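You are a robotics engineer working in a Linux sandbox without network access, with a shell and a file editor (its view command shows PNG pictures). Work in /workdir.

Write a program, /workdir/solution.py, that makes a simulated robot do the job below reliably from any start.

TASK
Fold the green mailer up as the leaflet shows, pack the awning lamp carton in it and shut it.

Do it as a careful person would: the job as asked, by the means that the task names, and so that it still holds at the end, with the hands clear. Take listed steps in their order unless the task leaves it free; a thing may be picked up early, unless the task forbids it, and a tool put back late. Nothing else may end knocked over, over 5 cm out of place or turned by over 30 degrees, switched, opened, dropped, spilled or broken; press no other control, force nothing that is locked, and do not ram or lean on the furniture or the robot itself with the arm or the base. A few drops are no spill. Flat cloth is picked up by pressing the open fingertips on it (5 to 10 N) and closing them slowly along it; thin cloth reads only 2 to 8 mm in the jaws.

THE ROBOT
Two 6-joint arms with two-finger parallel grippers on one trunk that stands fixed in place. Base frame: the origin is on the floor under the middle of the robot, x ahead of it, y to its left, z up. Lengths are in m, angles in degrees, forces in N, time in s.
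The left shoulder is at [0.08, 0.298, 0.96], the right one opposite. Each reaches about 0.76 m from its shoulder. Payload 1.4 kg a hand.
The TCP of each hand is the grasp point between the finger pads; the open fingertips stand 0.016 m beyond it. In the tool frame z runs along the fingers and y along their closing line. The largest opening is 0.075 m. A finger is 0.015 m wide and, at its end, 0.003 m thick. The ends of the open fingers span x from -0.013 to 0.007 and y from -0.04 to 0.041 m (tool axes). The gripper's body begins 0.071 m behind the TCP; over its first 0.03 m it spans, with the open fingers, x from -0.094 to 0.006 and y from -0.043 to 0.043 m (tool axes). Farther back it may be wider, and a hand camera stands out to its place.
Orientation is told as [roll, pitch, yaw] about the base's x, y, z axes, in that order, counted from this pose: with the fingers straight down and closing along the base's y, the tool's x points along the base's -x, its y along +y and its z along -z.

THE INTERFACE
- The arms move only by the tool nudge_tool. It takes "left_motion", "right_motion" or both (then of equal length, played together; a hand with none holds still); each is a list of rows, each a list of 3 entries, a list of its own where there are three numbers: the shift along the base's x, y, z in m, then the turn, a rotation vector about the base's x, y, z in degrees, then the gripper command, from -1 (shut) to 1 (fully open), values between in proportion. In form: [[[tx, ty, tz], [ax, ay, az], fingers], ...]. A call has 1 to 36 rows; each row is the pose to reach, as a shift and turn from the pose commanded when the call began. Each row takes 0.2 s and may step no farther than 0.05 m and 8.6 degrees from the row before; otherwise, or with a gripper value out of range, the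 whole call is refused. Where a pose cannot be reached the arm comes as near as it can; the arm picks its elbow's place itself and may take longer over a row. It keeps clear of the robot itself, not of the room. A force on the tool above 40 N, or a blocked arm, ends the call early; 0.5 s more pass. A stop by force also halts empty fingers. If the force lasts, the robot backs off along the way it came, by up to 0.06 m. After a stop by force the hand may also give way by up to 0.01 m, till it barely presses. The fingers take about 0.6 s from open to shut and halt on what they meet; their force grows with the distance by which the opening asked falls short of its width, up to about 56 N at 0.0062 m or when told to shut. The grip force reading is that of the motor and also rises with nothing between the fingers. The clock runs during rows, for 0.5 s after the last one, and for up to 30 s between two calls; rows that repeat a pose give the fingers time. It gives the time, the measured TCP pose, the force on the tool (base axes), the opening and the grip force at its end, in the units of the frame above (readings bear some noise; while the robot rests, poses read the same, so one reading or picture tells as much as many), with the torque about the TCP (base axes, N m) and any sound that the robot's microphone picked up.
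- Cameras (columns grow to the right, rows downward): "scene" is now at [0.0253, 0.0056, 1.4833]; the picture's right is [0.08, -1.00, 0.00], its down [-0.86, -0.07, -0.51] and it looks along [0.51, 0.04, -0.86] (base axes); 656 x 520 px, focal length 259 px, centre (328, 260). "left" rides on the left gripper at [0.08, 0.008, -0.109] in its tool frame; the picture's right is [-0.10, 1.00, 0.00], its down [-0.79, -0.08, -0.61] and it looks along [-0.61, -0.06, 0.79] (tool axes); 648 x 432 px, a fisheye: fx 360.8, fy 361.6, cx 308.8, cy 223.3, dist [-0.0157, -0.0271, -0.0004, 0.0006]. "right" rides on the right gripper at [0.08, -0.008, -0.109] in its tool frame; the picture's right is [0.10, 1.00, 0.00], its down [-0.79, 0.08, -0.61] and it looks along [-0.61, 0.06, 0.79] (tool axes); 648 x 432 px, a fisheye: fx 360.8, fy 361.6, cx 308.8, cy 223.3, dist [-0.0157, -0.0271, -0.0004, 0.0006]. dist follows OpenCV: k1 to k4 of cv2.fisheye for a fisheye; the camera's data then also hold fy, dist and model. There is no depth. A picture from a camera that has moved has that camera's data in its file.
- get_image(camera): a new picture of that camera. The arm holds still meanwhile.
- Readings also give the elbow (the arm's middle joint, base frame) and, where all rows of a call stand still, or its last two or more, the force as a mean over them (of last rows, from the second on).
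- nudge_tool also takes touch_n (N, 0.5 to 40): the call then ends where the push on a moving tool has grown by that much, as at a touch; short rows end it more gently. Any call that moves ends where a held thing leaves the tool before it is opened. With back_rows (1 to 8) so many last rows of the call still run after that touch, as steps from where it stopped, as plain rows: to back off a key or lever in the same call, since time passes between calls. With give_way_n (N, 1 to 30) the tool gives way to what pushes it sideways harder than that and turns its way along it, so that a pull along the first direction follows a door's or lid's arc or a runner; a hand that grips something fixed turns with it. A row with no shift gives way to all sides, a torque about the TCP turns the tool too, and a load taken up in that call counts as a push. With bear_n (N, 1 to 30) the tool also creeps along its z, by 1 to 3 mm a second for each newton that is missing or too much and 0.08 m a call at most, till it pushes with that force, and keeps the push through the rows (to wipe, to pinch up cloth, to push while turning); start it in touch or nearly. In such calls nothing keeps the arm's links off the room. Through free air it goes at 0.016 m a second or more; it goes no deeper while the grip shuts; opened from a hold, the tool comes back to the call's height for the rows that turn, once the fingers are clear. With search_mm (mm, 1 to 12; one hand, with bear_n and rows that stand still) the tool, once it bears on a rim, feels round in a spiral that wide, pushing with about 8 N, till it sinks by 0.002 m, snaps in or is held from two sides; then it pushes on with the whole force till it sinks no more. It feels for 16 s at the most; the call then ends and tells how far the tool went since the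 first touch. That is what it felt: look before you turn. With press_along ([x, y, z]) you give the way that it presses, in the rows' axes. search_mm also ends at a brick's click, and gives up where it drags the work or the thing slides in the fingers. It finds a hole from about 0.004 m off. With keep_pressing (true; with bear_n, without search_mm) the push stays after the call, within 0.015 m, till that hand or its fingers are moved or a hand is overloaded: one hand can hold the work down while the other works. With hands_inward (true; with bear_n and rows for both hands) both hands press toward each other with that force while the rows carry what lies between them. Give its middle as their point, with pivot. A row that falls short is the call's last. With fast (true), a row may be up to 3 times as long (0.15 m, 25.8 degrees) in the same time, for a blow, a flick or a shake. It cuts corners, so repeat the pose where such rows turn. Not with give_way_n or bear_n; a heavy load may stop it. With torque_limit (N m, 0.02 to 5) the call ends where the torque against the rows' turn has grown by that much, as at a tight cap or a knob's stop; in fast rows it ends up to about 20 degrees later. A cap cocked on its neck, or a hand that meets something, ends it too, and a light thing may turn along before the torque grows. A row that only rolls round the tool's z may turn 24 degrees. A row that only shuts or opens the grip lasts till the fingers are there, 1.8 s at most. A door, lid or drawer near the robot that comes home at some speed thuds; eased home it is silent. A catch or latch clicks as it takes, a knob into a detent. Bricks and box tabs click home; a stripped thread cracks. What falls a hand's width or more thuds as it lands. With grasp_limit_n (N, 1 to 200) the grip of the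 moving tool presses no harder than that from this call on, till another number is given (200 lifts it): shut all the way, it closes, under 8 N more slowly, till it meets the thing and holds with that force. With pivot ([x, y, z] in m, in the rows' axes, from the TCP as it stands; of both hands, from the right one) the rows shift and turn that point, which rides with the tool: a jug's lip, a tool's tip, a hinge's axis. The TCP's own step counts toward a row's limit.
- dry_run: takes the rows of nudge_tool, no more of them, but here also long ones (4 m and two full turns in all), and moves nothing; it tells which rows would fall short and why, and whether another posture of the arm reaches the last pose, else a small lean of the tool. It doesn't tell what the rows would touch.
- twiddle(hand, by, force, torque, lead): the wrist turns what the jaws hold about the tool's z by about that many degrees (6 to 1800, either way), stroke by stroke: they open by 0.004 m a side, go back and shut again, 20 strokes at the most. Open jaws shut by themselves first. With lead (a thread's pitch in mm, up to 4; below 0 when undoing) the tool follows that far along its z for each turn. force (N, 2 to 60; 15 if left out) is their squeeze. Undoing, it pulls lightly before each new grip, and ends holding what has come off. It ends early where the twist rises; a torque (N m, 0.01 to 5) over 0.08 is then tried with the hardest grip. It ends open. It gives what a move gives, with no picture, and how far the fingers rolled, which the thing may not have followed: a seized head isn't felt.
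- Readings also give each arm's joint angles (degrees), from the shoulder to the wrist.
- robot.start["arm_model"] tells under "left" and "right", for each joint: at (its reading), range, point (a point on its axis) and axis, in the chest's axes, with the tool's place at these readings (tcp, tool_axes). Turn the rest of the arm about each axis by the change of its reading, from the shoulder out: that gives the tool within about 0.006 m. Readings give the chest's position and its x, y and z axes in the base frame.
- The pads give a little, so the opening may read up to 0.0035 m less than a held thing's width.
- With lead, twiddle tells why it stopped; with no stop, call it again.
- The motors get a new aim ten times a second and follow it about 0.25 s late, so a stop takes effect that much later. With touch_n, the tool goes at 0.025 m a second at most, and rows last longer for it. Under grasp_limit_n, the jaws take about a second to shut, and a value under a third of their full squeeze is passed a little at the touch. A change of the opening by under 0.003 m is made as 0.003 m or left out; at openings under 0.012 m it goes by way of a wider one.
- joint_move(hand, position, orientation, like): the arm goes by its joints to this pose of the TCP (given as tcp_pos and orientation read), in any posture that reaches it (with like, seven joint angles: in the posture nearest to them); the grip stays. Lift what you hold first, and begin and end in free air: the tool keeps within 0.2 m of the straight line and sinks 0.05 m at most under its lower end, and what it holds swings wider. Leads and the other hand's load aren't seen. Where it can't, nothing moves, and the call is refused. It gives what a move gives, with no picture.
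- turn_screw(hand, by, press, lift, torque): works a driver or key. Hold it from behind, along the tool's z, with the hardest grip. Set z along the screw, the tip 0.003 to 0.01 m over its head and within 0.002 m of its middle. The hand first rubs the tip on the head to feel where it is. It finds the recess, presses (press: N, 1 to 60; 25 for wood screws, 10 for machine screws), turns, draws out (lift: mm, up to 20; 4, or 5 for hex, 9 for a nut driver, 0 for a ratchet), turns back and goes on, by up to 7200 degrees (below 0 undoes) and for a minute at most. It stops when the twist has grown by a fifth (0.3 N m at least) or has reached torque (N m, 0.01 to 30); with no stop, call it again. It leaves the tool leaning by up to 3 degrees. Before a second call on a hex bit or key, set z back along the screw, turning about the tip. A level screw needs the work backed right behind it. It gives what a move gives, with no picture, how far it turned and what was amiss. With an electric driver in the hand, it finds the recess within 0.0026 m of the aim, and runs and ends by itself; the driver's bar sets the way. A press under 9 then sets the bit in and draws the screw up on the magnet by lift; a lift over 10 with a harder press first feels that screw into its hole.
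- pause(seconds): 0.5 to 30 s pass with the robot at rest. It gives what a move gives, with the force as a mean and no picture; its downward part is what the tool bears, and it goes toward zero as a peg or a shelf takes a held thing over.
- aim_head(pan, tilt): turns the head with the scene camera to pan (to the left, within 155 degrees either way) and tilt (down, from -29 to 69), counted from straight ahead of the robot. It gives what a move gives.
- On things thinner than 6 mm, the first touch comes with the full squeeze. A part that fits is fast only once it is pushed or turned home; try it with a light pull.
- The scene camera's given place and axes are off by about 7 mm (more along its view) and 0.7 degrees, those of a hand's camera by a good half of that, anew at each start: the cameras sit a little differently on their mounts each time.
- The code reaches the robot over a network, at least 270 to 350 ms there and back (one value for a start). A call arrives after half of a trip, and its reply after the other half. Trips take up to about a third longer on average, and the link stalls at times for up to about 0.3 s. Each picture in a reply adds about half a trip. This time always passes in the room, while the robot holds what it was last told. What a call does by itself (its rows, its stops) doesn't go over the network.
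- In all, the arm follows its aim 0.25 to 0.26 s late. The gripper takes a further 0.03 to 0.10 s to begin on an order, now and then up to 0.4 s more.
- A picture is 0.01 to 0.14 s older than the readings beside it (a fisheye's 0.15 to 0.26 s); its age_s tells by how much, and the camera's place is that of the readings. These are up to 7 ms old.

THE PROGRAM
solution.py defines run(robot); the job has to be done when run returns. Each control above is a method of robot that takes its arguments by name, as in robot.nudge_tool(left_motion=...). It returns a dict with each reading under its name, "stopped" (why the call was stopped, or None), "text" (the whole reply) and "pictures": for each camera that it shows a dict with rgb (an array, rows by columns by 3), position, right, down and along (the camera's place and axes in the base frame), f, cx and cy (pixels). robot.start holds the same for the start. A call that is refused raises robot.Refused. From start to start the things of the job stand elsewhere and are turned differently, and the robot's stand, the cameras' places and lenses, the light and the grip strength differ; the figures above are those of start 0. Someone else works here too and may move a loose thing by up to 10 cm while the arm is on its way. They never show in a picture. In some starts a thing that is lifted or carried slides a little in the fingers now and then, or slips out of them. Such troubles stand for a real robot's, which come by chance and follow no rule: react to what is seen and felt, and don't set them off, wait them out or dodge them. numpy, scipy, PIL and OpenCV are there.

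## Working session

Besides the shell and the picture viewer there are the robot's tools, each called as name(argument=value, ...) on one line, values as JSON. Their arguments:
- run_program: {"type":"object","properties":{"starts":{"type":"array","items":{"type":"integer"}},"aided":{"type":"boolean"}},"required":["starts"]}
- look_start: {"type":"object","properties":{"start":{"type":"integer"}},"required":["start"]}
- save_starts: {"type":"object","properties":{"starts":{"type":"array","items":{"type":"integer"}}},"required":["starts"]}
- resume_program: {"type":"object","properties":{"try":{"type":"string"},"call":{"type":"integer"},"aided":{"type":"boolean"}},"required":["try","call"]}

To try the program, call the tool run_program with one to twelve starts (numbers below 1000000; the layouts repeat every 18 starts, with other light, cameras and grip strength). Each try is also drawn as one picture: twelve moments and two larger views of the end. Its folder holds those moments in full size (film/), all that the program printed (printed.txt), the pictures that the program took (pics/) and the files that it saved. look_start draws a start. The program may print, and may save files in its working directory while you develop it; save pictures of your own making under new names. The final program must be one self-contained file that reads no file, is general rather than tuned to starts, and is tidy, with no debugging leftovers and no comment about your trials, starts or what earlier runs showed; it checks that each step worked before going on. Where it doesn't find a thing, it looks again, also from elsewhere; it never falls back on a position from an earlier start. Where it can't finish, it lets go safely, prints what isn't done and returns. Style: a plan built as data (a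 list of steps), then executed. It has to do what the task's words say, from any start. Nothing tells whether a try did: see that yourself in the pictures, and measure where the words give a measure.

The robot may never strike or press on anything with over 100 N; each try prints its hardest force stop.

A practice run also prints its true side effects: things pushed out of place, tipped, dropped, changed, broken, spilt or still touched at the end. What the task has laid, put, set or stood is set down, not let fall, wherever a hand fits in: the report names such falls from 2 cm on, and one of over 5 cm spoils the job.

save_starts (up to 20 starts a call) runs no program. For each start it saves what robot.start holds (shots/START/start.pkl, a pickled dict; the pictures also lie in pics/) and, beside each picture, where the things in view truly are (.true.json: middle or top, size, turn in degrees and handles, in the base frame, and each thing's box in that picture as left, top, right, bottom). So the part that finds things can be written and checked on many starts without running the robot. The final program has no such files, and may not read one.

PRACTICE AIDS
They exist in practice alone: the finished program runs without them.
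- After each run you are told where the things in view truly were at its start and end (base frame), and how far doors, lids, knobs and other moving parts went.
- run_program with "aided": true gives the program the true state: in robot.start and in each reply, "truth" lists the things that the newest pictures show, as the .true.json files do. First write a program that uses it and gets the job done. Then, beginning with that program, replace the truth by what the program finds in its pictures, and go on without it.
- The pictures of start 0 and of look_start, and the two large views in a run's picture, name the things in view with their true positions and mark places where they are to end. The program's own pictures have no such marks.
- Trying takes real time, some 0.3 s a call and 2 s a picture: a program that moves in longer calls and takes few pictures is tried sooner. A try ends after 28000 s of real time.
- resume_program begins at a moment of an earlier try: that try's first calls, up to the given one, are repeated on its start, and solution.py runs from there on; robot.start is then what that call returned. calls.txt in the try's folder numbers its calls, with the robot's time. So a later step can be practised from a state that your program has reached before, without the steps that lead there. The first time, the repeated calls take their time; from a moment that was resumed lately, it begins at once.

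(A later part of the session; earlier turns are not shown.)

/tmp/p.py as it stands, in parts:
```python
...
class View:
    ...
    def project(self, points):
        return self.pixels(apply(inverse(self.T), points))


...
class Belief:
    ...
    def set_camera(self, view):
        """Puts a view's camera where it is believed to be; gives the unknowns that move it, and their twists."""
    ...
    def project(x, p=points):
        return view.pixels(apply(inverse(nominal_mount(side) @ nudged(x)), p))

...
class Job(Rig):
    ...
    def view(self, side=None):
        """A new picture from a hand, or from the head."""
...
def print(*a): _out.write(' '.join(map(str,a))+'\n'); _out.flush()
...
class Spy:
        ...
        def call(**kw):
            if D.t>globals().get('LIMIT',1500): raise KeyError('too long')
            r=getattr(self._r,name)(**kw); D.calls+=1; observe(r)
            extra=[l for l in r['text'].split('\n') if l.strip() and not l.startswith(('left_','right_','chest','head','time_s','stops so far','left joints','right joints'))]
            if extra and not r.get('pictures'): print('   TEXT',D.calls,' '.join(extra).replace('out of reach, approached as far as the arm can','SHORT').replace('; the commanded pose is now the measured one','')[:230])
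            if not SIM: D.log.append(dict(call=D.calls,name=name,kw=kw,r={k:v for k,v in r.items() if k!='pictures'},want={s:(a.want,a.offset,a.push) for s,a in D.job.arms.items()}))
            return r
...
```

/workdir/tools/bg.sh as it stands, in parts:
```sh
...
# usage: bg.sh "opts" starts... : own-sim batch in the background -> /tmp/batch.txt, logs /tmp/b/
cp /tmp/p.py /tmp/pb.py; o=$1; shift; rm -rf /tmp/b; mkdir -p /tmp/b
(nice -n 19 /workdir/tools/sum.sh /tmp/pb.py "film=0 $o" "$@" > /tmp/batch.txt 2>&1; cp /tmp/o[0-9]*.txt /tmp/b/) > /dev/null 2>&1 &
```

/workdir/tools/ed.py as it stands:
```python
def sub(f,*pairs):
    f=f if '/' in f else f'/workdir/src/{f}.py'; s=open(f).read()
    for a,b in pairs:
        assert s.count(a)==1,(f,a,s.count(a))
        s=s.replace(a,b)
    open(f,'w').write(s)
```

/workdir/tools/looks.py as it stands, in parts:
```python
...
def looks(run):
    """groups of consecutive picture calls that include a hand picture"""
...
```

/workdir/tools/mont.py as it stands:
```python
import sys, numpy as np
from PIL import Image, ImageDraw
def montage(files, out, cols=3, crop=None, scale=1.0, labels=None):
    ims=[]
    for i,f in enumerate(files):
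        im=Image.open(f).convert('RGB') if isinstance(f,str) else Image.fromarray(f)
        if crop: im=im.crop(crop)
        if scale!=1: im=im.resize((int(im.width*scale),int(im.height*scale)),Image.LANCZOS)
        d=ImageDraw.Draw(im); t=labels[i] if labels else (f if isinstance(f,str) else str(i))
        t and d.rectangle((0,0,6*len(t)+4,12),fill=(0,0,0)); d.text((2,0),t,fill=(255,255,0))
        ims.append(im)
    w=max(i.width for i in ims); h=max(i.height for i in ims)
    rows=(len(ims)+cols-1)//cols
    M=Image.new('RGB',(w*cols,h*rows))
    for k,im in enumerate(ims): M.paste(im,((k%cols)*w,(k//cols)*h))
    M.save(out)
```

```bash
cd /workdir; cut -c1-170 runs/042_start0/log.txt
```

```text
    look 5 l [497,363] box[3,12]-1 carton[2,1]-0  
    look 8 r [380,298] box[6,6]-1 carton[3,1]+0  
      plan left right 0.4 [(0.37, 0.17, -90), (0.41, 0.17, -90)]
STAGE 0 lay the blank out and start its side panels
== park r [10] 17s @394,272,-82  
== pry l left back ear [11] 24s @394,272,-82  
    look 12 l [473,146] box[14,16]-2 carton[2,1]+0  
    look 15 l [470,135] box[14,17]-2 carton[2,0]+1  
  landed [18] 34s @394,272,-82 l[-118,115,4]w75 
  caught 11 38 0 [20] 37s @394,274,-82 l[-116,116,7]w61 LBE=5
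  tilted [21] 40s @394,273,-82 l[-109,117,24]w56 LBE=40
    look 22 l [468,128] box[14,17]-2 carton[1,-1]+0  
== drag l left back ear [24] 42s @394,273,-82  LBE=15
    look 26 l [496,302] box[13,18]-2 carton[1,-1]+0  
  pinched [30] 54s @398,255,-81 l[-118,118,39]w2 LBE=48
    look 31 l [494,234] box[10,15]-2 carton[1,-3]-0  
  dragged [33] 57s @359,163,-87 l[-125,115,38]w2 
    look 34 l [496,232] box[10,16]-2 carton[1,3]+1  
  dragged [36] 59s @353,174,-88 l[-123,117,39]w2 
    look 37 l [493,272] box[11,16]-2 carton[0,0]+0  
== pry l left inner [39] 62s @352,174,-88  LBE=25
    look 40 l [486,143] box[11,16]-2 carton[0,1]+1  
    look 43 l [478,137] box[11,16]-2 carton[0,1]+1  
  landed [46] 73s @352,174,-88 l[-198,24,2]w75 
  caught 11 38 0 [48] 76s @352,175,-88 l[-197,25,6]w57 LI=6
  tilted [49] 79s @352,175,-88 l[-186,24,22]w57 LT=6 LI=35
    look 50 l [489,172] box[11,16]-2 carton[0,0]+0  
== pry l right back ear [52] 82s @352,175,-88  LT=-0 LI=12
    look 53 l [296,228] box[13,17]-2 carton[-1,1]+0  
    look 56 l [291,214] box[13,16]-2 carton[0,1]+1  
  landed [59] 94s @352,175,-88 l[154,102,4]w75 
  caught 10.3 38 8 [61] 97s @353,172,-88 l[150,103,7]w61 RBE=6
  tilted [62] 100s @353,172,-89 l[139,105,24]w59 RBE=41
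    look 63 l [360,309] box[13,16]-1 carton[-1,-5]-1  
== pry l right inner [65] 103s @353,173,-89  RBE=16
    look 66 l [294,146] box[13,16]-1 carton[0,-4]+0  
    look 69 l [312,176] box[13,16]-1 carton[0,-4]-0  
  landed [72] 114s @353,173,-89 l[222,12,3]w75 
  caught 10.9 38 0 [74] 118s @353,172,-88 l[223,10,6]w53 RI=7
  tilted [75] 121s @353,173,-88 l[216,10,27]w43 RT=4 RI=38
    look 76 l [279,121] box[14,16]-2 carton[-1,-2]+0  
STAGE 1 crease the near back ear
== stand_by l [78] 123s @353,174,-89  RT=-0 RI=14
== hold_blank r [79] 128s @353,174,-89  
    look 81 r [319,235] box[14,15]-2 carton[-1,-3]-1  
  holds [86] 141s @353,174,-89 r[46,62,1]w0 
== fold_back_ear l [86] 141s @353,174,-89  
    look 88 l [389,215] box[14,16]-2 carton[-1,-4]-0  
  started [91] 151s @353,174,-89 l[-124,107,18]w0 r[46,62,1]w0 LBE=40
  stage 100 short -1 gain 1.0 [92] 153s @353,174,-89 l[-85,107,34]w0 r[46,62,1]w0 LBE=99
  stage 135 short -5 gain 0.97 [93] 155s @353,174,-89 l[-62,107,24]w0 r[46,62,1]w0 LBE=145
  stage 170 short 0 gain 0.8 [94] 157s @353,174,-89 l[-52,108,11]w0 r[46,62,1]w0 LBE=172
    look 95 l [405,222] box[14,16]-2 carton[-1,-5]-1  
== stand_by r [97] 160s @353,174,-89  LBE=90
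STAGE 2 crease the far back ear
== stand_by r [99] 167s @353,174,-89  
== hold_blank l [100] 168s @353,174,-89  
    look 101 l [294,273] box[14,15]-2 carton[1,-3]+0  
  holds [106] 180s @353,174,-89 l[-7,66,6]w0 
== fold_back_ear r [106] 180s @353,174,-89  
    look 108 r [392,166] box[15,15]-2 carton[0,-5]-0  
  started [111] 190s @353,174,-89 l[-6,66,6]w0 r[175,105,15]w0 RBE=21
  stage 65 short 6 gain 1.0 [112] 192s @353,174,-89 l[-6,66,6]w0 r[147,101,29]w0 RBE=53
  stage 100 short 2 gain 1.15 [113] 194s @353,174,-89 l[-6,66,6]w0 r[119,104,47]w0 RBE=94
  stage 135 short 0 gain 1.24 [114] 195s @353,174,-89 l[-6,66,6]w0 r[93,104,34]w0 RBE=134
  stage 170 short 0 gain 1.21 [115] 197s @353,174,-89 l[-6,66,6]w0 r[81,105,12]w0 RBE=172
    look 116 r [422,177] box[15,15]-2 carton[0,-5]-0  
== stand_by l [118] 200s @353,174,-89  RBE=90
STAGE 3 raise the back wall
== hold_blank r [120] 207s @353,174,-89  
    look 121 r [347,209] box[15,15]-2 carton[-1,-3]-0  
  holds [126] 219s @353,174,-89 r[66,-17,2]w0 
== raise_back l [126] 219s @353,174,-89  
    look 128 l [415,168] box[15,15]-2 carton[-1,-4]-1  
  pinched [132] 229s @353,174,-89 l[-86,115,34]w2 r[66,-17,2]w0 
  stands (60, 90, 8) [133] 234s @353,174,-88 l[-87,73,45]w2 r[66,-18,2]w0 back=60
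  let go [135] 239s @354,174,-89 l[-87,86,123]w30 r[66,-18,2]w0 back=23
    look 135 l [368,167] box[15,15]-2 carton[-1,0]-0  
== raise_back l [137] 239s @354,174,-89  
    look 138 l [377,132] box[15,15]-2 carton[-2,-1]-1  
  pinched [142] 248s @354,174,-89 l[-86,98,43]w2 r[66,-18,2]w0 
  stands (84, 90, 32) [143] 253s @354,174,-89 l[-87,54,35]w2 r[66,-18,2]w0 back=84
  let go [146] 288s @356,174,-90 l[-88,74,126]w30 r[65,-18,2]w0 back=42
    look 146 l [353,145] box[15,16]-2 carton[-2,-1]-0  
== let_go r [148] 288s @356,174,-90  
== park r [149] 291s @356,174,-90  
STAGE 4 draw the blank to the work place
== drag l left inner [150] 296s @356,174,-90  
    look 151 l [505,183] box[15,15]-2 carton[0,0]+1  
  pinched [155] 306s @362,146,-88 l[-204,23,36]w2 LT=8 LI=30
    look 156 l [491,132] box[18,14]-3 carton[0,4]+1 LT:-0/9 LI:38/31 MOVED
  dragged [158] 307s @394,164,-86 l[-201,27,38]w2 
    look 159 l [497,158] box[18,14]-2 carton[0,-3]+0 LT:-0/9 LI:37/31 
  dragged [161] 310s @403,183,-87 l[-205,23,33]w2 
    look 162 l [506,178] box[19,15]-2 carton[-1,-1]+1 LT:-0/9 LI:37/31 
  dragged [164] 313s @399,188,-87 l[-204,24,33]w2 
    look 165 l [494,168] box[18,14]-2 carton[-1,-4]+0 LI:10/14 
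STAGE 5 raise the front wall
== raise_front r [167] 316s @399,183,-87  LT=1 LI=14
    look 169 r [417,131] box[18,14]-2 carton[0,-5]-0  
    look 174 l [402,248] box[18,14]-2 carton[0,-5]-1  
  rocked [177] 342s @401,183,-87 tilt(13, 16) l[-26,172,52]w0 r[46,-134,48]w0 back=39
  under [178] 345s @407,184,-86 tilt(10, 12) l[-23,167,52]w0 r[43,-113,4]w0 
  holds [183] 356s @406,184,-86 l[42,35,4]w0 r[43,-112,4]w0 front=16
  started [184] 359s @406,184,-86 l[42,35,4]w0 r[43,-109,16]w0 
  stage 78 short 25 gain 1.0 [185] 360s @406,184,-86 l[42,36,4]w0 r[45,-92,41]w0 front=47
  stage 78 short 8 gain 1.34 [186] 362s @406,184,-86 l[42,36,4]w0 r[45,-76,53]w0 front=65
  stage 113 short -17 gain 1.55 [187] 363s @406,184,-86 l[42,35,4]w0 r[64,-20,49]w0 front=129
  stage 148 short 1 gain 1.27 [188] 365s @406,184,-86 l[42,36,4]w0 r[64,-11,34]w0 front=144 LFE=-18 RFE=-18
   TEXT 190 right hand SHORT: row 10 (row 10: the arm would meet the other arm; short by 0.007 m and 0.0 degrees)
    look 191 r [328,147] box[19,15]-2 carton[0,-1]+0 front:84/95 LFE:-1/-41 RFE:-1/-41 
== stand_by r [193] 401s @406,184,-86  front=95 LFE=-41 RFE=-41
STAGE 6 fold the far front ear in
== hold_front l [194] 406s @406,184,-86  
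    look 195 l [383,115] box[18,15]-2 carton[1,-1]-0 front:88/95 LFE:-1/-41 RFE:-1/-41 
  pinched [199] 418s @406,179,-85 l[-40,-51,40]w2 front=89 LFE=-4
  holds [200] 420s @401,176,-86 l[-42,-56,40]w2 front=81
    look 200 l [385,78] box[18,14]-2 carton[1,-1]-0 RFE:-0/-39 
== fold_front_ear r [202] 420s @401,176,-86  
    look 204 r [305,256] box[18,14]-3 carton[0,2]+1 RFE:-0/-38 LI:10/14 
  started [207] 431s @400,176,-86 l[-42,-56,40]w2 r[167,-66,37]w0 
  stage 63 short -7 gain 1.0 [208] 433s @400,176,-86 l[-42,-56,40]w2 r[151,-26,45]w0 RFE=-38
  stage 98 short -7 gain 0.85 [209] 435s @400,176,-86 l[-42,-56,40]w2 r[120,-15,48]w0 
  stage 133 short -7 gain 0.8 [210] 437s @400,176,-86 l[-42,-56,40]w2 r[88,-30,45]w0 
  stage 168 short -7 gain 0.8 [211] 439s @400,176,-86 l[-42,-56,40]w2 r[75,-53,39]w0 
    look 212 r [238,184] box[18,14]-3 carton[-1,3]+1 RFE:90/-38 
== fold_outer_wall r [214] 442s @400,176,-86  
    look 215 r [295,331] box[18,14]-2 carton[-1,-7]-0 RFE:90/-38 
  started [218] 453s @401,177,-86 l[-42,-57,40]w2 r[246,-6,38]w0 RT=6 RI=25
  stage 57 short 5 gain 1.0 [219] 455s @401,177,-86 l[-42,-57,40]w2 r[192,-1,89]w0 RO=34 RT=11 RI=32
  stage 92 short -2 gain 1.11 [220] 458s @402,179,-86 l[-41,-57,40]w2 r[129,5,74]w0 RO=86 RT=3 RI=16
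    look 221 r [364,304] box[18,14]-2 carton[-3,-6]-1 RFE:90/-40 
== stand_by r [223] 461s @402,179,-86  RO=41
== release_front l [224] 465s @402,179,-86  
  let go [225] 467s @402,179,-86 l[-76,-52,113]w30 LFE=-15
== stand_by l [225] 467s @402,179,-86  
STAGE 7 fold the near front ear in
== hold_front r [226] 471s @402,179,-86  
    look 228 r [350,145] box[19,14]-2 carton[-2,-3]+0 LFE:-4/-15 RFE:90/-39 
  pinched [232] 481s @404,179,-86 tilt(1, 0) r[51,-59,48]w3 
  holds [233] 483s @404,180,-86 r[52,-61,46]w3 
    look 233 r [353,93] box[19,14]-2 carton[-2,-4]-0 LFE:-4/-15 RFE:90/-39 
== fold_front_ear l [235] 483s @404,180,-86  
    look 237 l [325,189] box[19,14]-2 carton[-3,-3]-1 LFE:-3/-15 RFE:90/-39 
  started [240] 493s @404,180,-86 l[-142,-63,28]w0 r[52,-61,47]w3 LFE=15
  stage 63 short 4 gain 1.0 [241] 495s @404,180,-86 l[-125,-28,36]w0 r[52,-61,46]w3 LFE=58
  stage 98 short 1 gain 1.13 [242] 497s @404,180,-86 l[-92,-16,38]w0 r[52,-61,46]w3 LFE=97
  stage 133 short -2 gain 1.15 [243] 499s @404,180,-86 l[-61,-23,34]w0 r[52,-61,46]w3 LFE=137
  stage 168 short -2 gain 1.08 [244] 501s @404,180,-86 l[-48,-41,28]w0 r[52,-61,46]w3 LFE=172
    look 245 l [346,174] box[19,14]-2 carton[-2,-2]-1 RFE:90/-38 
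== fold_outer_wall l [247] 504s @404,180,-86  LFE=91
    look 248 l [356,190] box[19,13]-2 carton[-2,-1]-1 RFE:90/-37 
  started [251] 514s @404,179,-86 l[-205,16,35]w0 r[51,-61,46]w3 LO=6 LT=7 LI=23
  stage 57 short 8 gain 1.0 [252] 516s @404,179,-86 l[-155,14,82]w0 r[51,-61,46]w3 LO=39 LT=11 LI=28
  stage 57 short 7 gain 1.24 [253] 518s @404,179,-86 l[-153,14,82]w0 r[51,-61,46]w3 
  stage 92 short -7 gain 1.44 [254] 520s @404,179,-86 l[-85,10,71]w0 r[51,-61,46]w3 LFE=136 LO=96 LT=2 LI=14 LBE=99
    look 255 l [352,178] box[18,14]-3 carton[-1,3]-0 RFE:90/-36 
STAGE 8 roll the far side wall in
== stand_back l [257] 523s @404,179,-86  LFE=91 LO=46 LBE=90
    look 258 l [327,135] box[18,13]-3 carton[0,3]-0 RFE:90/-36 
  pinched [262] 534s @404,180,-86 l[-83,86,46]w2 r[52,-62,46]w3 back=37
  stands (90, 88, 40) [263] 539s @406,179,-87 l[-85,45,29]w2 r[51,-61,46]w3 back=90 LBE=87
== set_front r [263] 539s @406,179,-87  
  upright 14 [264] 541s @407,179,-87 l[-85,44,29]w2 r[52,-52,46]w3 front=92 LO=43
  let go [265] 543s @407,179,-87 l[-85,45,29]w2 r[75,-43,126]w30 
== ease_back l [265] 543s @407,179,-87  
  eased 3.4 [266] 544s @410,180,-89 l[-86,47,30]w2 r[82,-48,127]w30 back=87
== lock_wall r [266] 544s @410,180,-89  
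    look 267 r [300,225] box[18,15]-2 carton[0,-4]-1 RFE:90/-36 
  over [270] 558s @408,184,-90 l[-84,47,30]w2 r[99,10,79]w58 RFE=-73 RO=89 RT=30 LBE=90 RI=41
  half [271] 560s @408,185,-90 l[-84,47,31]w2 r[104,10,50]w43 RFE=-62 RT=73 RI=51
  squeezed [272] 564s @408,184,-90 l[-85,47,31]w2 r[116,12,39]w19 RFE=-59 RT=95 RI=67
  hard [273] 566s @408,184,-89 l[-84,49,31]w2 r[115,10,40]w16 RT=86 RI=79
  hard [274] 569s @408,184,-89 l[-84,49,31]w2 r[115,10,41]w15 RFE=-65 RT=78 RI=90
  hard [275] 571s @409,184,-89 l[-84,48,31]w2 r[118,9,41]w8 RT=70 RI=110
   TEXT 276 heard: click, click
  seat 0 [276] 574s @409,184,-89 l[-84,48,31]w2 r[119,11,38]w10 RT=80 RI=100
    look 277 r [270,126] box[19,15]-3 carton[-2,2]-0 RFE:90/-66 RT:90/80 RI:90/100 
== unpinch l [279] 576s @409,184,-89  
  let go [280] 579s @409,185,-89 l[-87,15,104]w30 r[123,10,34]w9 front=85
STAGE 9 roll the near side wall in
== lock_wall l [280] 579s @409,185,-89  
    look 281 l [358,147] box[20,15]-2 carton[-2,1]-1 front:90/85 RFE:90/-66 RT:90/80 RI:90/100 lid:-5/-1 
  over [284] 592s @412,180,-89 l[-64,2,63]w59 r[122,8,34]w9 LO=91 LT=49 LI=33 LBE=96
  half [285] 595s @412,180,-89 l[-68,3,37]w42 r[122,8,34]w9 LT=92 LI=39 LBE=90
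  squeezed [286] 598s @412,182,-89 l[-78,4,19]w24 r[122,8,34]w9 RFE=-68 LI=73
  hard [287] 601s @412,181,-89 l[-84,5,19]w8 r[122,8,34]w9 LT=69 LI=111
  seat 0 [288] 604s @412,181,-89 l[-83,4,19]w9 r[122,8,34]w9 LT=76 LI=104
  seat 1 [289] 607s @411,181,-89 l[-83,5,18]w9 r[122,9,34]w9 LT=80 LI=100
   TEXT 290 heard: click, click
  seat 2 [291] 612s @411,182,-88 l[-83,5,18]w9 r[123,7,34]w9 
    look 292 l [258,72] box[19,15]-3 carton[-2,6]-2 front:90/86 RFE:90/-69 LT:90/79 LI:90/101 RT:90/80 RI:90/100 
== unpinch l [294] 613s @411,182,-88  
  let go [295] 616s @411,182,-88 l[-84,-5,105]w30 r[122,7,34]w9 
== press_top l [295] 616s @411,182,-88  
    look 297 l [291,115] box[18,14]-3 carton[-1,6]-2 RFE:90/-68 LT:90/79 LI:90/100 RT:90/80 RI:90/100 
  pressed [300] 624s @411,183,-89 l[-83,5,67]w0 r[123,9,34]w9 LT=94 LI=87
== stand_by l [301] 626s @411,183,-89  
STAGE 10 fold the near wing
== move_box r [302] 628s @411,183,-89  
    look 304 r [344,159] box[21,8]-2 carton[-2,1]-3 RFE:90/-68 RT:90/80 RI:90/101 
  dragged [306] 631s @370,187,-65 r[125,2,35]w9 
    look 307 r [351,152] box[21,7]-3 carton[-2,5]-3 RFE:90/-68 RT:90/80 RI:90/101 
== unpinch r [309] 633s @370,187,-64  
  let go [310] 636s @370,187,-64 r[120,-12,114]w30 RFE=-65
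== press_top r [310] 636s @370,187,-64  
    look 312 r [274,257] box[21,6]-3 carton[-2,6]-3 RFE:90/-65 RT:90/80 RI:90/100 
  pressed [315] 644s @370,187,-64 r[124,-13,64]w0 RT=88 RI=91
== hold_box r [316] 646s @370,187,-64  
    look 317 r [371,238] box[21,6]-3 carton[-2,3]-1  
  holds [322] 656s @370,187,-64 r[36,-1,1]w0 
== fold_wing l [322] 656s @370,187,-64  
    look 323 l [447,202] box[21,6]-3 carton[1,1]+0 RFE:90/-65 
  turned (70, -1, 0) [326] 668s @370,187,-64 l[-68,63,136]w47 r[36,-1,1]w0 back=91 LW=102
  squeezed [327] 673s @370,187,-64 l[-42,75,135]w6 r[36,-1,1]w0 LW=172
    look 329 l [452,151] box[21,7]-3 carton[1,3]+1 RFE:90/-65 
== stand_by r [331] 687s @370,187,-64  LW=103
STAGE 11 fold the tuck flap and the far wing
== move_box l [333] 693s @370,187,-64  
    look 335 l [426,215] box[21,6]-3 carton[-1,1]+0 RFE:90/-65 
  pinched [339] 708s @366,186,-63 l[-35,-54,39]w2 front=88
    look 342 l [428,46] box[12,19]-1 carton[-4,-12]-1 RFE:90/-68 
  dragged [344] 712s @349,152,-106 tilt(1, 2) l[-49,-46,37]w2 RFE=-68
    look 345 l [456,53] box[12,18]-2 carton[-4,-2]+0 RFE:89/-70 
== fold_flap r [347] 715s @348,153,-106  front=91
    look 349 r [400,181] box[12,18]-3 carton[-4,0]-0 RFE:89/-70 
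  pinched [353] 725s @348,153,-106 l[-52,-46,35]w2 r[82,86,230]w2 
  folded (-30, 55, -1) [354] 730s @351,154,-105 l[-51,-47,35]w2 r[87,110,182]w2 back=85 lid=-21 flap=113
  let go [356] 735s @351,154,-105 l[-51,-46,35]w2 r[128,68,279]w30 back=88 lid=-7 flap=50
    look 356 r [444,269] box[13,18]-3 carton[-3,4]+0 RFE:89/-70 
== fold_wing r [358] 735s @351,154,-105  
    look 359 r [364,162] box[12,17]-3 carton[-3,3]+0 RFE:89/-70 
  turned (80, 1, 8) [362] 749s @349,154,-106 l[-51,-46,35]w2 r[99,93,153]w46 back=91 lid=7 RW=8
  squeezed [363] 753s @349,154,-106 l[-51,-46,35]w2 r[75,97,152]w1 RW=5
fold_wing: the right wing has slipped
    look 364 r [298,132] box[12,18]-3 carton[-3,5]-1  
== fold_wing r [366] 755s @348,154,-106  lid=2 RW=1
    look 367 r [366,151] box[12,18]-3 carton[-3,3]-1 RFE:88/-71 
  turned (80, 1, 15) [370] 765s @349,155,-106 l[-50,-46,35]w2 r[103,69,139]w51 RW=98
  squeezed [371] 769s @351,155,-105 l[-51,-46,35]w2 r[84,70,140]w6 RW=172
    look 373 r [452,159] box[13,18]-3 carton[-4,1]-1  
== stand_by r [375] 783s @351,156,-105  RW=103
== unpinch l [376] 790s @351,156,-105  
  let go [377] 792s @351,156,-105 l[-83,-34,107]w30 
== stand_by l [377] 792s @351,156,-105  
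STAGE 12 pack the carton
== pack r [378] 796s @351,156,-105  
      packing -0.007
      aside 0.028
    look 379 r [588,158] box[13,17]-3 carton[-2,0]+0 RT:93/89 
  taken [383] 806s @351,156,-105 r[363,320,17]w51 
    look 385 r [450,0] box[13,17]-3 RT:93/89 
  set [388] 815s @351,156,-105 r[367,67,16]w51 
    look 389 r [528,172] box[13,18]-3 carton[2,-1]-0 RT:93/89 
== pack r [391] 817s @351,156,-105  
      packing -0.006
      aside 0.028
    look 392 r [517,167] box[13,18]-3 carton[0,-1]-0 RT:93/89 
  taken [396] 827s @351,156,-105 r[362,69,14]w51 
    look 398 r [452,14] box[13,18]-3 RFE:87/-70 RT:93/89 
  set [401] 834s @351,156,-105 r[368,66,14]w51 
    look 402 r [534,171] box[13,18]-3 carton[1,0]-1 RT:93/89 
== pack r [404] 836s @351,156,-105  
      packing -0.006
      aside 0.028
    look 405 r [535,171] box[12,18]-3 carton[0,-1]-1 RT:93/89 
  taken [409] 846s @351,156,-105 r[366,69,14]w51 
    look 411 r [450,7] box[12,18]-3 RT:93/89 
  set [414] 853s @351,156,-105 r[367,68,14]w51 
    look 415 r [528,171] box[12,18]-3 carton[2,0]-1 RT:93/89 
== pack r [417] 855s @351,156,-105  
      packing -0.005
      aside 0.028
    look 418 r [519,172] box[12,18]-3 carton[1,-1]-1 RT:93/89 
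  taken [422] 865s @351,156,-105 r[364,68,12]w51 
    look 424 r [449,6] box[12,18]-3 RT:93/89 
  set [427] 872s @351,156,-105 r[368,68,13]w51 
    look 428 r [530,172] box[12,18]-3 carton[2,-2]-1 RT:93/89 
== pack r [430] 874s @351,156,-105  
      packing -0.005
    look 431 r [485,146] box[12,18]-3 carton[1,-2]-0 RFE:86/-70 RT:93/89 
  taken [435] 884s @351,156,-105 r[363,66,15]w51 
      travel spare -0.01 [np.float64(0.026), np.float64(0.011)]
    look 437 r [306,103] box[12,18]-3 RFE:86/-70 RT:93/89 
  set [440] 899s @354,152,-102 r[30,7,30]w51 
  packed 0.63 [7. 7.] [443] 905s @353,148,-101  lid=-1 RW=87
    look 443 r [444,303] box[13,17]-2 RFE:86/-68 RT:93/89 RW:106/87 
STAGE 13 shut the lid
== close_lid l [445] 905s @353,148,-101  
    look 447 l [421,127] box[13,17]-2 RFE:86/-68 RT:93/89 RW:106/87 
  lowered (-0.02, 14, 18) (110, 55, 0.005) [450] 922s @353,148,-101 l[30,-14,152]w42 lid=41 flap=77
    look 455 r [331,166] box[13,16]-2 RFE:86/-68 RT:93/89 RW:106/87 
  backs [458] 933s @353,148,-101 l[31,-16,151]w42 r[43,89,49]w0 
  turned [459] 937s @353,148,-101 l[32,-12,118]w40 r[41,86,48]w0 lid=52 flap=115
  entered [460] 942s @353,148,-101 l[31,-19,88]w44 r[40,86,48]w0 lid=69
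  shut [465] 948s @342,150,-102 l[29,-39,59]w60 r[40,98,48]w0 lid=91 flap=89
    look 473 rl [412,391,338] box[12,16]-2 RFE:86/-68 RT:93/89 lid:86/92 RW:104/89 
    look 476 l [409,331] box[12,16]-2 RFE:86/-68 RT:93/89 lid:86/92 RW:103/89 
The mailer is folded, packed and shut.
END front=89 LO=90 RO=90 back=91 LI=87 RI=91 LW=103 lid=92 RW=89 flap=88 carton [-1,15,19] 160 1003s
real 5152 cpu 61
```

```bash
cd /workdir; for s in 7 6 3; do echo "--- $s"; sed -n '/^STAGE 5/,$p' runs/042_start$s/log.txt | head -32 | cut -c1-150; done
```

```text
--- 7
STAGE 5 raise the front wall
== raise_front r [177] 340s @421,158,-89  LT=1 LI=16
    look 179 r [381,152] box[-8,-5]+0 carton[-1,5]+0  
    look 184 l [371,149] box[-8,-5]+0 carton[0,4]+0  
  rocked [187] 362s @423,158,-90 tilt(12, 14) l[-61,150,54]w0 r[-2,-149,48]w0 
  under [188] 366s @427,158,-89 tilt(10, 12) l[-58,148,54]w0 r[-8,-126,4]w0 back=39
  holds [193] 378s @426,158,-89 l[-18,19,0]w0 r[-8,-125,3]w0 front=21
  started [194] 380s @426,158,-89 l[-18,19,-1]w0 r[-8,-118,22]w0 front=34
  stage 78 short 0 gain 1.0 [195] 381s @426,158,-89 l[-18,19,-1]w0 r[-9,-83,49]w0 front=73
  stage 113 short 2 gain 0.99 [196] 383s @426,158,-89 l[-18,19,-1]w0 r[-7,-59,46]w0 front=106
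  stage 148 short 3 gain 1.08 [197] 385s @426,158,-89 l[-18,19,-1]w0 r[-3,-37,31]w0 front=141 RFE=-10 LFE=-10
    look 200 r [361,122] box[-8,-5]+0 carton[-1,2]-0 front:77/88 RFE:0/-14 LFE:-2/-14 
== stand_by r [202] 421s @426,158,-89  front=88 RFE=-14 LFE=-14
STAGE 6 fold the far front ear in
== hold_front l [203] 427s @426,158,-89  
    look 204 l [403,139] box[-8,-4]+0 carton[-2,2]+0 front:74/88 RFE:-1/-14 LFE:-2/-14 
  pinched [208] 438s @435,156,-88 tilt(2, 4) l[-60,-81,45]w0 front=94
hold_front: the jaws have missed the card
    look 209 l [402,194] box[-9,-4]+0 carton[-1,3]+0 front:74/88 RFE:-3/-14 LFE:-3/-13 
== hold_front l [211] 441s @440,157,-89  front=88
    look 212 l [412,155] box[-9,-4]+0 carton[-1,3]+1 front:72/88 RFE:-5/-14 LFE:-3/-13 
  pinched [216] 449s @445,156,-90 tilt(1, 2) l[-60,-77,44]w0 front=98 LFE=-11
hold_front: the jaws have missed the card
    look 217 l [433,169] box[-8,-4]+1 carton[-2,-1]-0 front:72/88 RFE:-8/-14 LFE:-3/-11 
fold the far front ear in: hold_front has not worked
  RECOVER [219] 451s @449,158,-91 l[-82,-101,101]w16 front=88
    look 221  [502] box[-8,-4]+1 carton[-1,-1]-1 front:72/88 RFE:-9/-14 LFE:-5/-11 
    look 224 lr [490,302,336] box[-8,-4]+1 carton[-1,-2]-0 RFE:-9/-14 LFE:-6/-11 
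== hold_front l [227] 464s @449,158,-91  
    look 229 l [452,148] box[-8,-4]+1 carton[-2,-1]-1 front:72/88 RFE:-10/-14 
  pinched [233] 478s @456,156,-90 tilt(2, 4) l[-61,-78,45]w0 front=95
hold_front: the jaws have missed the card
--- 6
STAGE 5 raise the front wall
== raise_front r [179] 333s @420,148,-91  LT=1 LI=12
    look 181 r [272,154] box[-17,-4]+2 carton[-1,2]+1  
    look 186 l [262,186] box[-17,-4]+2 carton[-1,2]-0  
  rocked [189] 354s @427,147,-91 tilt(9, 10) l[-72,146,58]w0 r[22,-154,48]w0 lid=5 flap=4
  under [190] 358s @427,147,-91 tilt(6, 8) l[-72,147,58]w0 r[16,-126,7]w0 back=36
  holds [195] 369s @427,147,-91 l[4,17,-2]w0 r[16,-126,7]w0 back=39 front=18 lid=0
  started [196] 371s @427,147,-91 l[4,16,-3]w0 r[14,-120,25]w0 front=32
  stage 78 short -1 gain 1.0 [197] 373s @427,147,-91 l[4,16,-3]w0 r[13,-85,54]w0 front=73
  stage 113 short 4 gain 0.97 [198] 374s @427,147,-91 l[4,16,-3]w0 r[14,-61,49]w0 front=103
  stage 148 short 5 gain 1.15 [199] 376s @427,147,-91 l[4,16,-3]w0 r[16,-37,35]w0 LFE=-11 front=141 RFE=-11
    look 202 r [225,158] box[-17,-4]+2 carton[-2,1]+0 LFE:-2/-17 front:79/89 RFE:-1/-17 
== stand_by r [204] 412s @427,147,-91  LFE=-17 front=89 RFE=-17
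STAGE 6 fold the far front ear in
== hold_front l [205] 418s @427,147,-91  
    look 206 l [525,120] box[-17,-4]+2 carton[-2,1]+1 LFE:-2/-17 front:76/89 RFE:-0/-17 
  pinched [210] 429s @432,145,-91 l[-67,-74,46]w0 front=100
hold_front: the jaws have missed the card
    look 211 l [532,141] box[-17,-5]+3 carton[2,2]+0 LFE:-5/-17 front:75/89 RFE:-0/-17 
== hold_front l [213] 431s @439,145,-94  front=89
    look 214 l [543,133] box[-17,-5]+3 carton[2,3]+0 LFE:-5/-17 front:73/89 RFE:-0/-17 
  pinched [218] 439s @443,143,-94 l[-67,-82,45]w0 front=94
hold_front: the jaws have missed the card
    look 219 l [539,124] box[-18,-5]+3 carton[2,2]+1 LFE:-6/-16 front:72/89 RFE:-0/-17 
fold the far front ear in: hold_front has not worked
  RECOVER [221] 441s @445,143,-95 l[-91,-102,101]w16 front=89
    look 223  [556] box[-17,-5]+3 carton[2,3]-0 LFE:-8/-16 front:72/89 RFE:-1/-17 
    look 226 lr [588,318,311] box[-17,-5]+3 carton[2,2]+0 LFE:-9/-16 RFE:-11/-17 
== hold_front l [229] 454s @445,143,-95  
    look 231 l [575,127] box[-18,-5]+2 carton[2,2]+1 LFE:-10/-16 front:73/89 RFE:-12/-17 
  pinched [235] 466s @447,142,-95 l[-66,-77,47]w0 front=95
hold_front: the jaws have missed the card
--- 3
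STAGE 5 raise the front wall
== raise_front r [205] 373s @411,157,-91  LT=1 LI=22
    look 207 r [288,148] box[-7,-1]+1 carton[0,0]-1  
    look 212 l [300,207] box[-7,-1]+1 carton[-1,0]+0  
  rocked [215] 395s @413,157,-91 tilt(13, 14) l[-55,155,52]w0 r[28,-144,47]w0 back=39
  under [216] 398s @415,157,-91 tilt(12, 14) l[-55,154,53]w0 r[24,-120,6]w0 
  holds [221] 410s @414,157,-91 tilt(5, 6) l[19,22,4]w0 r[24,-119,6]w0 front=16
  started [222] 412s @413,157,-91 l[19,22,1]w0 r[24,-110,27]w0 front=40
  stage 78 short 2 gain 1.0 [223] 413s @413,157,-91 l[19,22,1]w0 r[23,-79,49]w0 front=73
  stage 113 short 3 gain 1.07 [224] 415s @413,157,-91 l[19,22,1]w0 r[24,-52,49]w0 front=110
  stage 148 short 5 gain 1.21 [225] 417s @413,157,-91 l[18,22,1]w0 r[27,-30,34]w0 LFE=-15 front=143 RFE=-15
    look 228 r [237,113] box[-7,-2]+1 carton[-2,0]-0 LFE:-1/-36 front:81/94 RFE:-1/-36 
== stand_by r [230] 453s @414,157,-91  LFE=-36 front=94 RFE=-36
STAGE 6 fold the far front ear in
== hold_front l [231] 458s @414,157,-91  
    look 232 l [491,89] box[-7,-2]+1 carton[-1,-1]-0 LFE:-0/-36 front:76/94 RFE:-0/-36 
  pinched [236] 469s @419,154,-90 l[-56,-70,46]w0 LFE=-19 front=101
hold_front: the jaws have missed the card
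    look 237 l [494,152] box[-7,-1]+1 carton[-1,-1]-0 LFE:-0/-29 front:77/94 RFE:-0/-36 
== hold_front l [239] 472s @427,154,-89  LFE=-29 front=94
    look 240 l [494,148] box[-7,-1]+1 carton[-1,-1]-0 LFE:4/-29 front:75/94 RFE:0/-36 
  pinched [244] 479s @429,152,-89 l[-56,-70,47]w0 LFE=-19 front=99
hold_front: the jaws have missed the card
    look 245 l [474,155] box[-8,-1]+1 carton[0,-1]-0 LFE:4/-29 front:75/94 RFE:-0/-36 
fold the far front ear in: hold_front has not worked
  RECOVER [247] 482s @437,151,-88 l[-82,-92,106]w16 LFE=-29 front=94
    look 249  [469] box[-8,-1]+1 carton[0,-1]-1 LFE:2/-29 front:74/94 RFE:-0/-36 
    look 252 lr [536,219,205] box[-8,-1]+1 carton[-1,0]-1 LFE:3/-29 RFE:-0/-36 
== hold_front l [255] 495s @437,151,-88  
    look 257 l [512,176] box[-8,-1]+1 carton[0,0]-0 LFE:3/-29 front:64/94 RFE:-0/-36 
  pinched [261] 508s @451,146,-88 tilt(2, 4) l[-59,-88,43]w0 LFE=-23 front=83
hold_front: the jaws have missed the card
```

```bash
cd /workdir; cat tools/looks.py | head -40; ls runs/042_start7/pics | sed -n '1,6p;100,112p'; ls runs/042_start7/; cat runs/042_start7/calls.txt | sed -n 200,208p | cut -c1-150; cat src/cam.py
```

```text
import pickle,sys,numpy as np
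sys.path.insert(0,'/workdir/tools')
def looks(run):
    """groups of consecutive picture calls that include a hand picture"""
    L=pickle.load(open(f'/workdir/runs/{run}/log.pkl','rb'))['log']; out=[]; cur={}; last=None
    for e in L:
        p=e['r'].get('pictures') or {}
        if p and 'left_opening' not in e['r']: cur.update(p); own=list(p)[0]; E=e
        else:
            if len(cur)>1 or (cur and 'scene' not in cur): out.append(dict(pics=cur,own=own,e=E,reply=last))
            cur={}
            if 'left_opening' in e['r']: last=e['r']
    return out
if __name__=='__main__':
    from mont import montage
    import cv2
    K=[k for r in sys.argv[2:] for k in looks(r)]
    print(len(K))
    montage([cv2.resize(np.asarray(k['pics'][k['own'] if sys.argv[1]=='own' else 'scene']['rgb']),(324,216),interpolation=cv2.INTER_AREA) if sys.argv[1]=='own' else cv2.resize(np.asarray(k['pics']['scene']['rgb'])[110:330,220:460],(300,275)) for k in K],'/workdir/out/m.png',cols=6,labels=[f"{k['e']['call']} {k['own']}" for k in K])
000_left.json
000_left.png
000_right.json
000_right.png
000_scene.json
000_scene.png
117_left.png
125_scene.json
125_scene.png
126_left.json
126_left.png
132_scene.json
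132_scene.png
133_left.json
133_left.png
140_scene.json
140_scene.png
141_right.json
141_right.png
calls.txt
film
film.png
log.pkl
log.txt
pics
printed.txt
solution.py
200 421.2 s nudge_tool
201 421.5 s get_image
202 422.1 s get_image
203 426.8 s nudge_tool
204 433.0 s nudge_tool
205 433.4 s get_image
206 433.9 s get_image
207 436.1 s nudge_tool
208 438.1 s nudge_tool


class View:
    """A picture with its lens. `read` is the camera's pose as the robot tells it, `T` as it is believed to be.
    A hand's picture also has that arm's side and joint readings, and the camera's pose on the hand."""

    def __init__(self, picture, side=None, joints=None, mount=None):
        self.rgb, self.side, self.joints, self.mount = np.asarray(picture["rgb"]), side, joints, mount
        axes = np.column_stack([picture["right"], picture["down"], picture["along"]])
        self.T = self.read = pose(Rotation.from_matrix(axes).as_matrix(), picture["position"])
        self.colours = Colours(self.rgb)
        self.focal = vec(picture["f"], picture.get("fy", picture["f"]))
        self.centre = vec(picture["cx"], picture["cy"])
        self.dist = np.asarray(picture["dist"]) if picture.get("model") == "fisheye" else None

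    def bend(self, angle):
        a2 = angle * angle
        return angle * (1 + a2 * (self.dist[0] + a2 * (self.dist[1] + a2 * (self.dist[2] + a2 * self.dist[3]))))

    def pixels(self, points):
        """Pixels of points that are given in the camera's own frame."""
        if self.dist is None:
            return points[..., :2] / np.maximum(points[..., 2:], 1e-3) * self.focal + self.centre
        r = np.maximum(np.linalg.norm(points[..., :2], axis=-1, keepdims=True), 1e-9)
        angle = np.minimum(np.arctan2(r, points[..., 2:]), 1.45)
        return points[..., :2] / r * self.bend(angle) * self.focal + self.centre

    def project(self, points):
        return self.pixels(apply(inverse(self.T), points))


def sample(image, pixels):
    """An image's values at pixels; 0 outside it."""
    flat = pixels.reshape(-1, 2).astype(np.float32)
    rows = np.pad(flat, ((0, 256 - len(flat) % 256), (0, 0))).reshape(-1, 256, 2)
    return cv2.remap(image, rows[..., 0], rows[..., 1], cv2.INTER_LINEAR, borderValue=0).ravel()[:len(flat)].reshape(pixels.shape[:-1])
```

```bash
cd /workdir; cat > tools/rl.py <<'E'
"""replay of real looks. usage: rl.py RUN call [call...]  -> out/m.png (red: estimate, cyan: true angles at the estimated pose)"""
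import sys,os,pickle,numpy as np,cv2,functools
sys.path.insert(0,'/workdir/tools')
from mont import montage
def load(prog='/tmp/p.py'):
    os.makedirs('/tmp/rl',exist_ok=True); os.chdir('/tmp/rl'); G={}; exec(compile(open(prog).read(),prog,'exec'),G); G['print']=print; return G
@functools.lru_cache(2)
def runlog(run): return pickle.load(open(f'/workdir/runs/{run}/log.pkl','rb'))
class Fake:
    def __init__(s,entries): s.e=list(entries)
    def get_image(s,camera): return s.e.pop(0)['r']
def rebuild(G,run,look,when='before'):
    L=runlog(run); job=G['Job'].__new__(G['Job']); job.arms={s:G['Arm'].__new__(G['Arm']) for s in G['SIDES']}; job.belief=G['Belief'](); job.angle={}; job.attempt=0
    job.table=G['Table'].__new__(G['Table']); vars(job.table).update(L['table']); G['thaw'](job,look[when]); G['D'].job=job
    job.robot=Fake(e for e in L['log'] if e['call']>look['call'] and e['name']=='get_image'); return job
def replay(G,run,look,pre=None):
    job=rebuild(G,run,look); views=[]; v=job.view
    job.view=lambda *a: (views.append(v(*a)),views[-1])[1]
    if pre: pre(job)
    G['_look'](job,*[job.arms[s] for s in look['sides']]); return job,views
def overlay(G,job,view,sets,scale=2,crop=True):
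    job.belief.set_camera(view); im=cv2.resize(np.ascontiguousarray(view.rgb),None,fx=scale,fy=scale,interpolation=cv2.INTER_CUBIC); P=[]
    for angles,col in sets:
        for n,M in G['carried'](job.box,G['fold'](angles)).items():
            p=view.project(G['apply'](M,G['MAILER'].rings[n])); P.append(p)
            if col: cv2.polylines(im,[np.round(((p+0.5)*scale-0.5)*8).astype(np.int32)],True,col,1,cv2.LINE_AA,3)
    P=np.vstack(P)*scale; a=np.maximum(P.min(0)-25,0).astype(int); b=(P.max(0)+25).astype(int)
    return im[a[1]:b[1],a[0]:b[0]] if crop else im
def fit(im,w,h):
    s=min(w/im.shape[1],h/im.shape[0]); im=cv2.resize(im,None,fx=s,fy=s,interpolation=cv2.INTER_AREA); out=np.zeros((h,w,3),np.uint8); out[:im.shape[0],:im.shape[1]]=im[:h,:w]; return out
if __name__=='__main__':
    G=load(); ims=[]; labels=[]; run=None; plain=os.environ.get('PLAIN')
    for a in sys.argv[1:]:
        if '_' in a: run=a; continue
        look=min(runlog(run)['looks'],key=lambda l:abs(l['call']-int(a))); job,views=replay(G,run,look)
        print(run,look['call'],' '.join(f"{G['ABBR'][n]}:{job.angle[n]:.0f}/{v:.0f}" for n,v in look['angles'].items() if abs(job.angle[n]-v)>4))
        for v in views: ims.append(fit(overlay(G,job,v,[({**job.angle,**look['angles']},None if plain else (0,255,255)),(job.angle,None if plain else (255,0,0))],4 if v.side is None else 2),660,440)); labels.append(f"{run} {look['call']} {v.side}")
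    montage(ims,'/workdir/out/m.png',cols=2,labels=labels)
E
python3 tools/rl.py 042_start7 200 204
```

```text
Traceback (most recent call last):
  File "/workdir/tools/rl.py", line 35, in <module>
    look=min(runlog(run)['looks'],key=lambda l:abs(l['call']-int(a))); job,views=replay(G,run,look)
                                                                                 ~~~~~~^^^^^^^^^^^^
  File "/workdir/tools/rl.py", line 20, in replay
    G['_look'](job,*[job.arms[s] for s in look['sides']]); return job,views
    ~~~~~~~~~~^^^^^^^^^^^^^^^^^^^^^^^^^^^^^^^^^^^^^^^^^^^
  File "/tmp/p.py", line 965, in look
    views = [self.view(), *(self.view(arm.side) for arm in arms)]
             ~~~~~~~~~^^
  File "/workdir/tools/rl.py", line 18, in <lambda>
    job.view=lambda *a: (views.append(v(*a)),views[-1])[1]
                                      ~^^^^
  File "/tmp/p.py", line 956, in view
    picture = self.note(self.robot.get_image(camera=side or "scene"))["pictures"][side or "scene"]
              ~~~~~~~~~~~~~~~~~~~~~~~~~~~~~~~~~~~~~~~~~~~~~~~~~~~~~~~^^^^^^^^^^^^
KeyError: 'pictures'
```

View /workdir/out/m.png

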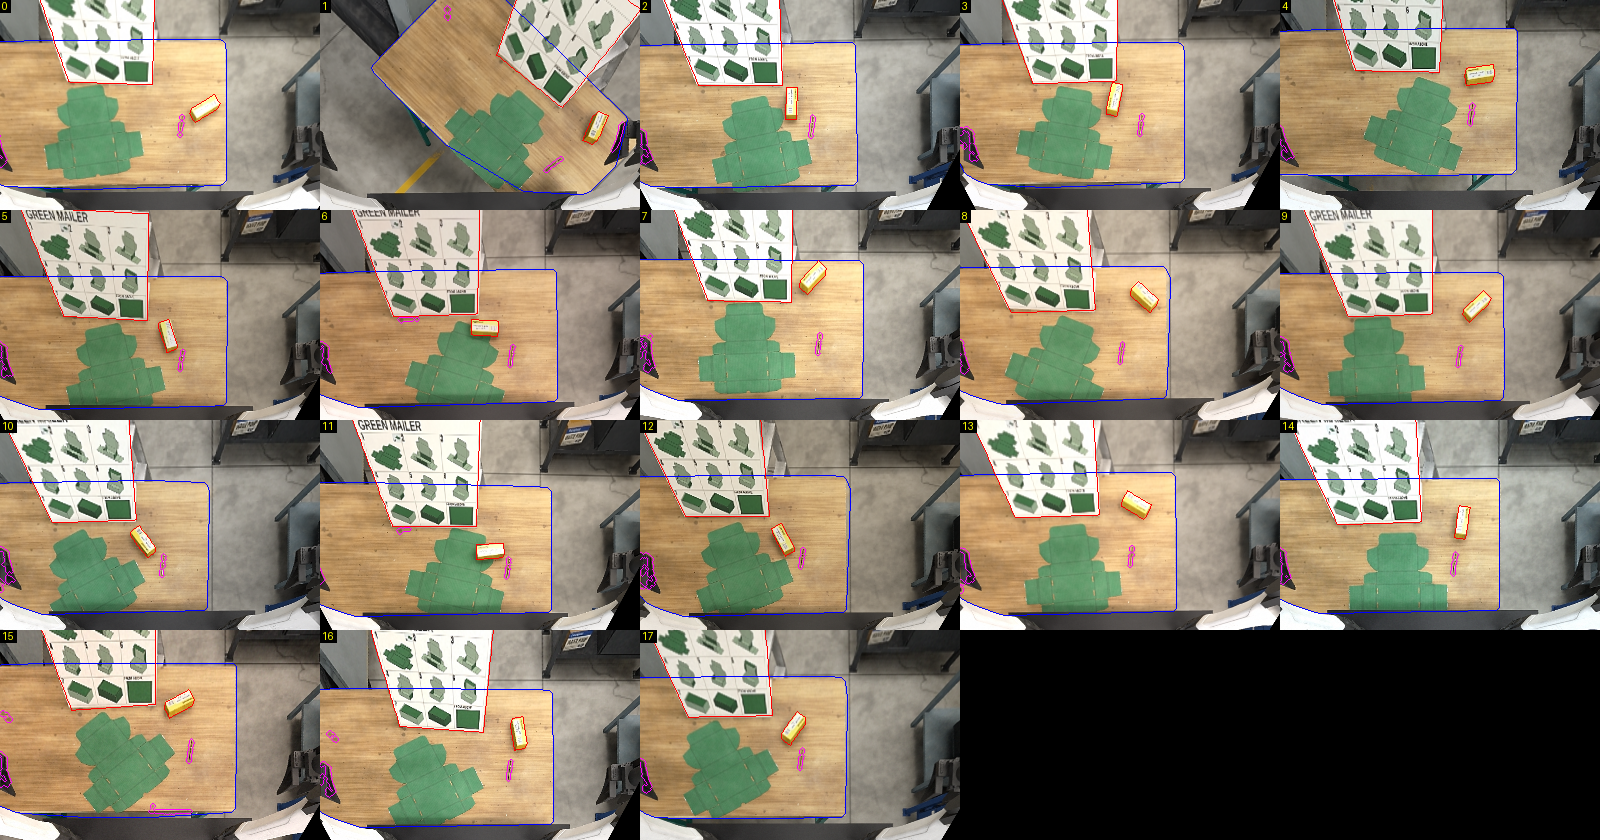

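```bash
cd /workdir; cat runs/042_start7/pics/206_left.json | tr -d ' \n' | cut -c1-600; echo; ls runs/042_start7/pics/*.png | wc -l; grep -c get_image runs/042_start7/calls.txt; python3 - <<'E'
import sys; sys.path.insert(0,'/workdir/tools')
from ed import sub
sub('tools/rl.py',("""    def __init__(s,entries): s.e=list(entries)
    def get_image(s,camera): return s.e.pop(0)['r']""","""    def __init__(s,run,entries): s.e=list(entries); s.run=run
    def get_image(s,camera): return dict(pictures={camera:picture(s.run,s.e.pop(0)['call'],camera)})
def picture(run,call,camera):
    import json; f=f'/workdir/runs/{run}/pics/{call:03d}_{camera}'; return {**json.load(open(f+'.json')),'rgb':cv2.imread(f+'.png')[:,:,::-1]}"""),
("Fake(e for e in L['log'] if e['call']>look['call'] and e['name']=='get_image')","Fake(run,(e for e in L['log'] if e['call']>look['call'] and e['name']=='get_image'))"))
E
python3 tools/rl.py 042_start7 200 204
```

```text
118
115
042_start7 200 RFE:1/-14 LFE:-0/-14cat: runs/042_start7/pics/206_left.json: No such file or directory
Traceback (most recent call last):
  File "/workdir/tools/rl.py", line 37, in <module>
    look=min(runlog(run)['looks'],key=lambda l:abs(l['call']-int(a))); job,views=replay(G,run,look)
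                                                                                 ~~~~~~^^^^^^^^^^^^
  File "/workdir/tools/rl.py", line 22, in replay
    G['_look'](job,*[job.arms[s] for s in look['sides']]); return job,views
    ~~~~~~~~~~^^^^^^^^^^^^^^^^^^^^^^^^^^^^^^^^^^^^^^^^^^^
  File "/tmp/p.py", line 965, in look
    views = [self.view(), *(self.view(arm.side) for arm in arms)]
             ~~~~~~~~~^^
  File "/workdir/tools/rl.py", line 20, in <lambda>
    job.view=lambda *a: (views.append(v(*a)),views[-1])[1]
                                      ~^^^^
  File "/tmp/p.py", line 956, in view
    picture = self.note(self.robot.get_image(camera=side or "scene"))["pictures"][side or "scene"]
                        ~~~~~~~~~~~~~~~~~~~~^^^^^^^^^^^^^^^^^^^^^^^^
  File "/workdir/tools/rl.py", line 11, in get_image
    def get_image(s,camera): return dict(pictures={camera:picture(s.run,s.e.pop(0)['call'],camera)})
                                                          ~~~~~~~^^^^^^^^^^^^^^^^^^^^^^^^^^^^^^^^^
  File "/workdir/tools/rl.py", line 13, in picture
    import json; f=f'/workdir/runs/{run}/pics/{call:03d}_{camera}'; return {**json.load(open(f+'.json')),'rgb':cv2.imread(f+'.png')[:,:,::-1]}
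                                                                                        ~~~~^^^^^^^^^^^
FileNotFoundError: [Errno 2] No such file or directory: '/workdir/runs/042_start7/pics/205_scene.json'
```

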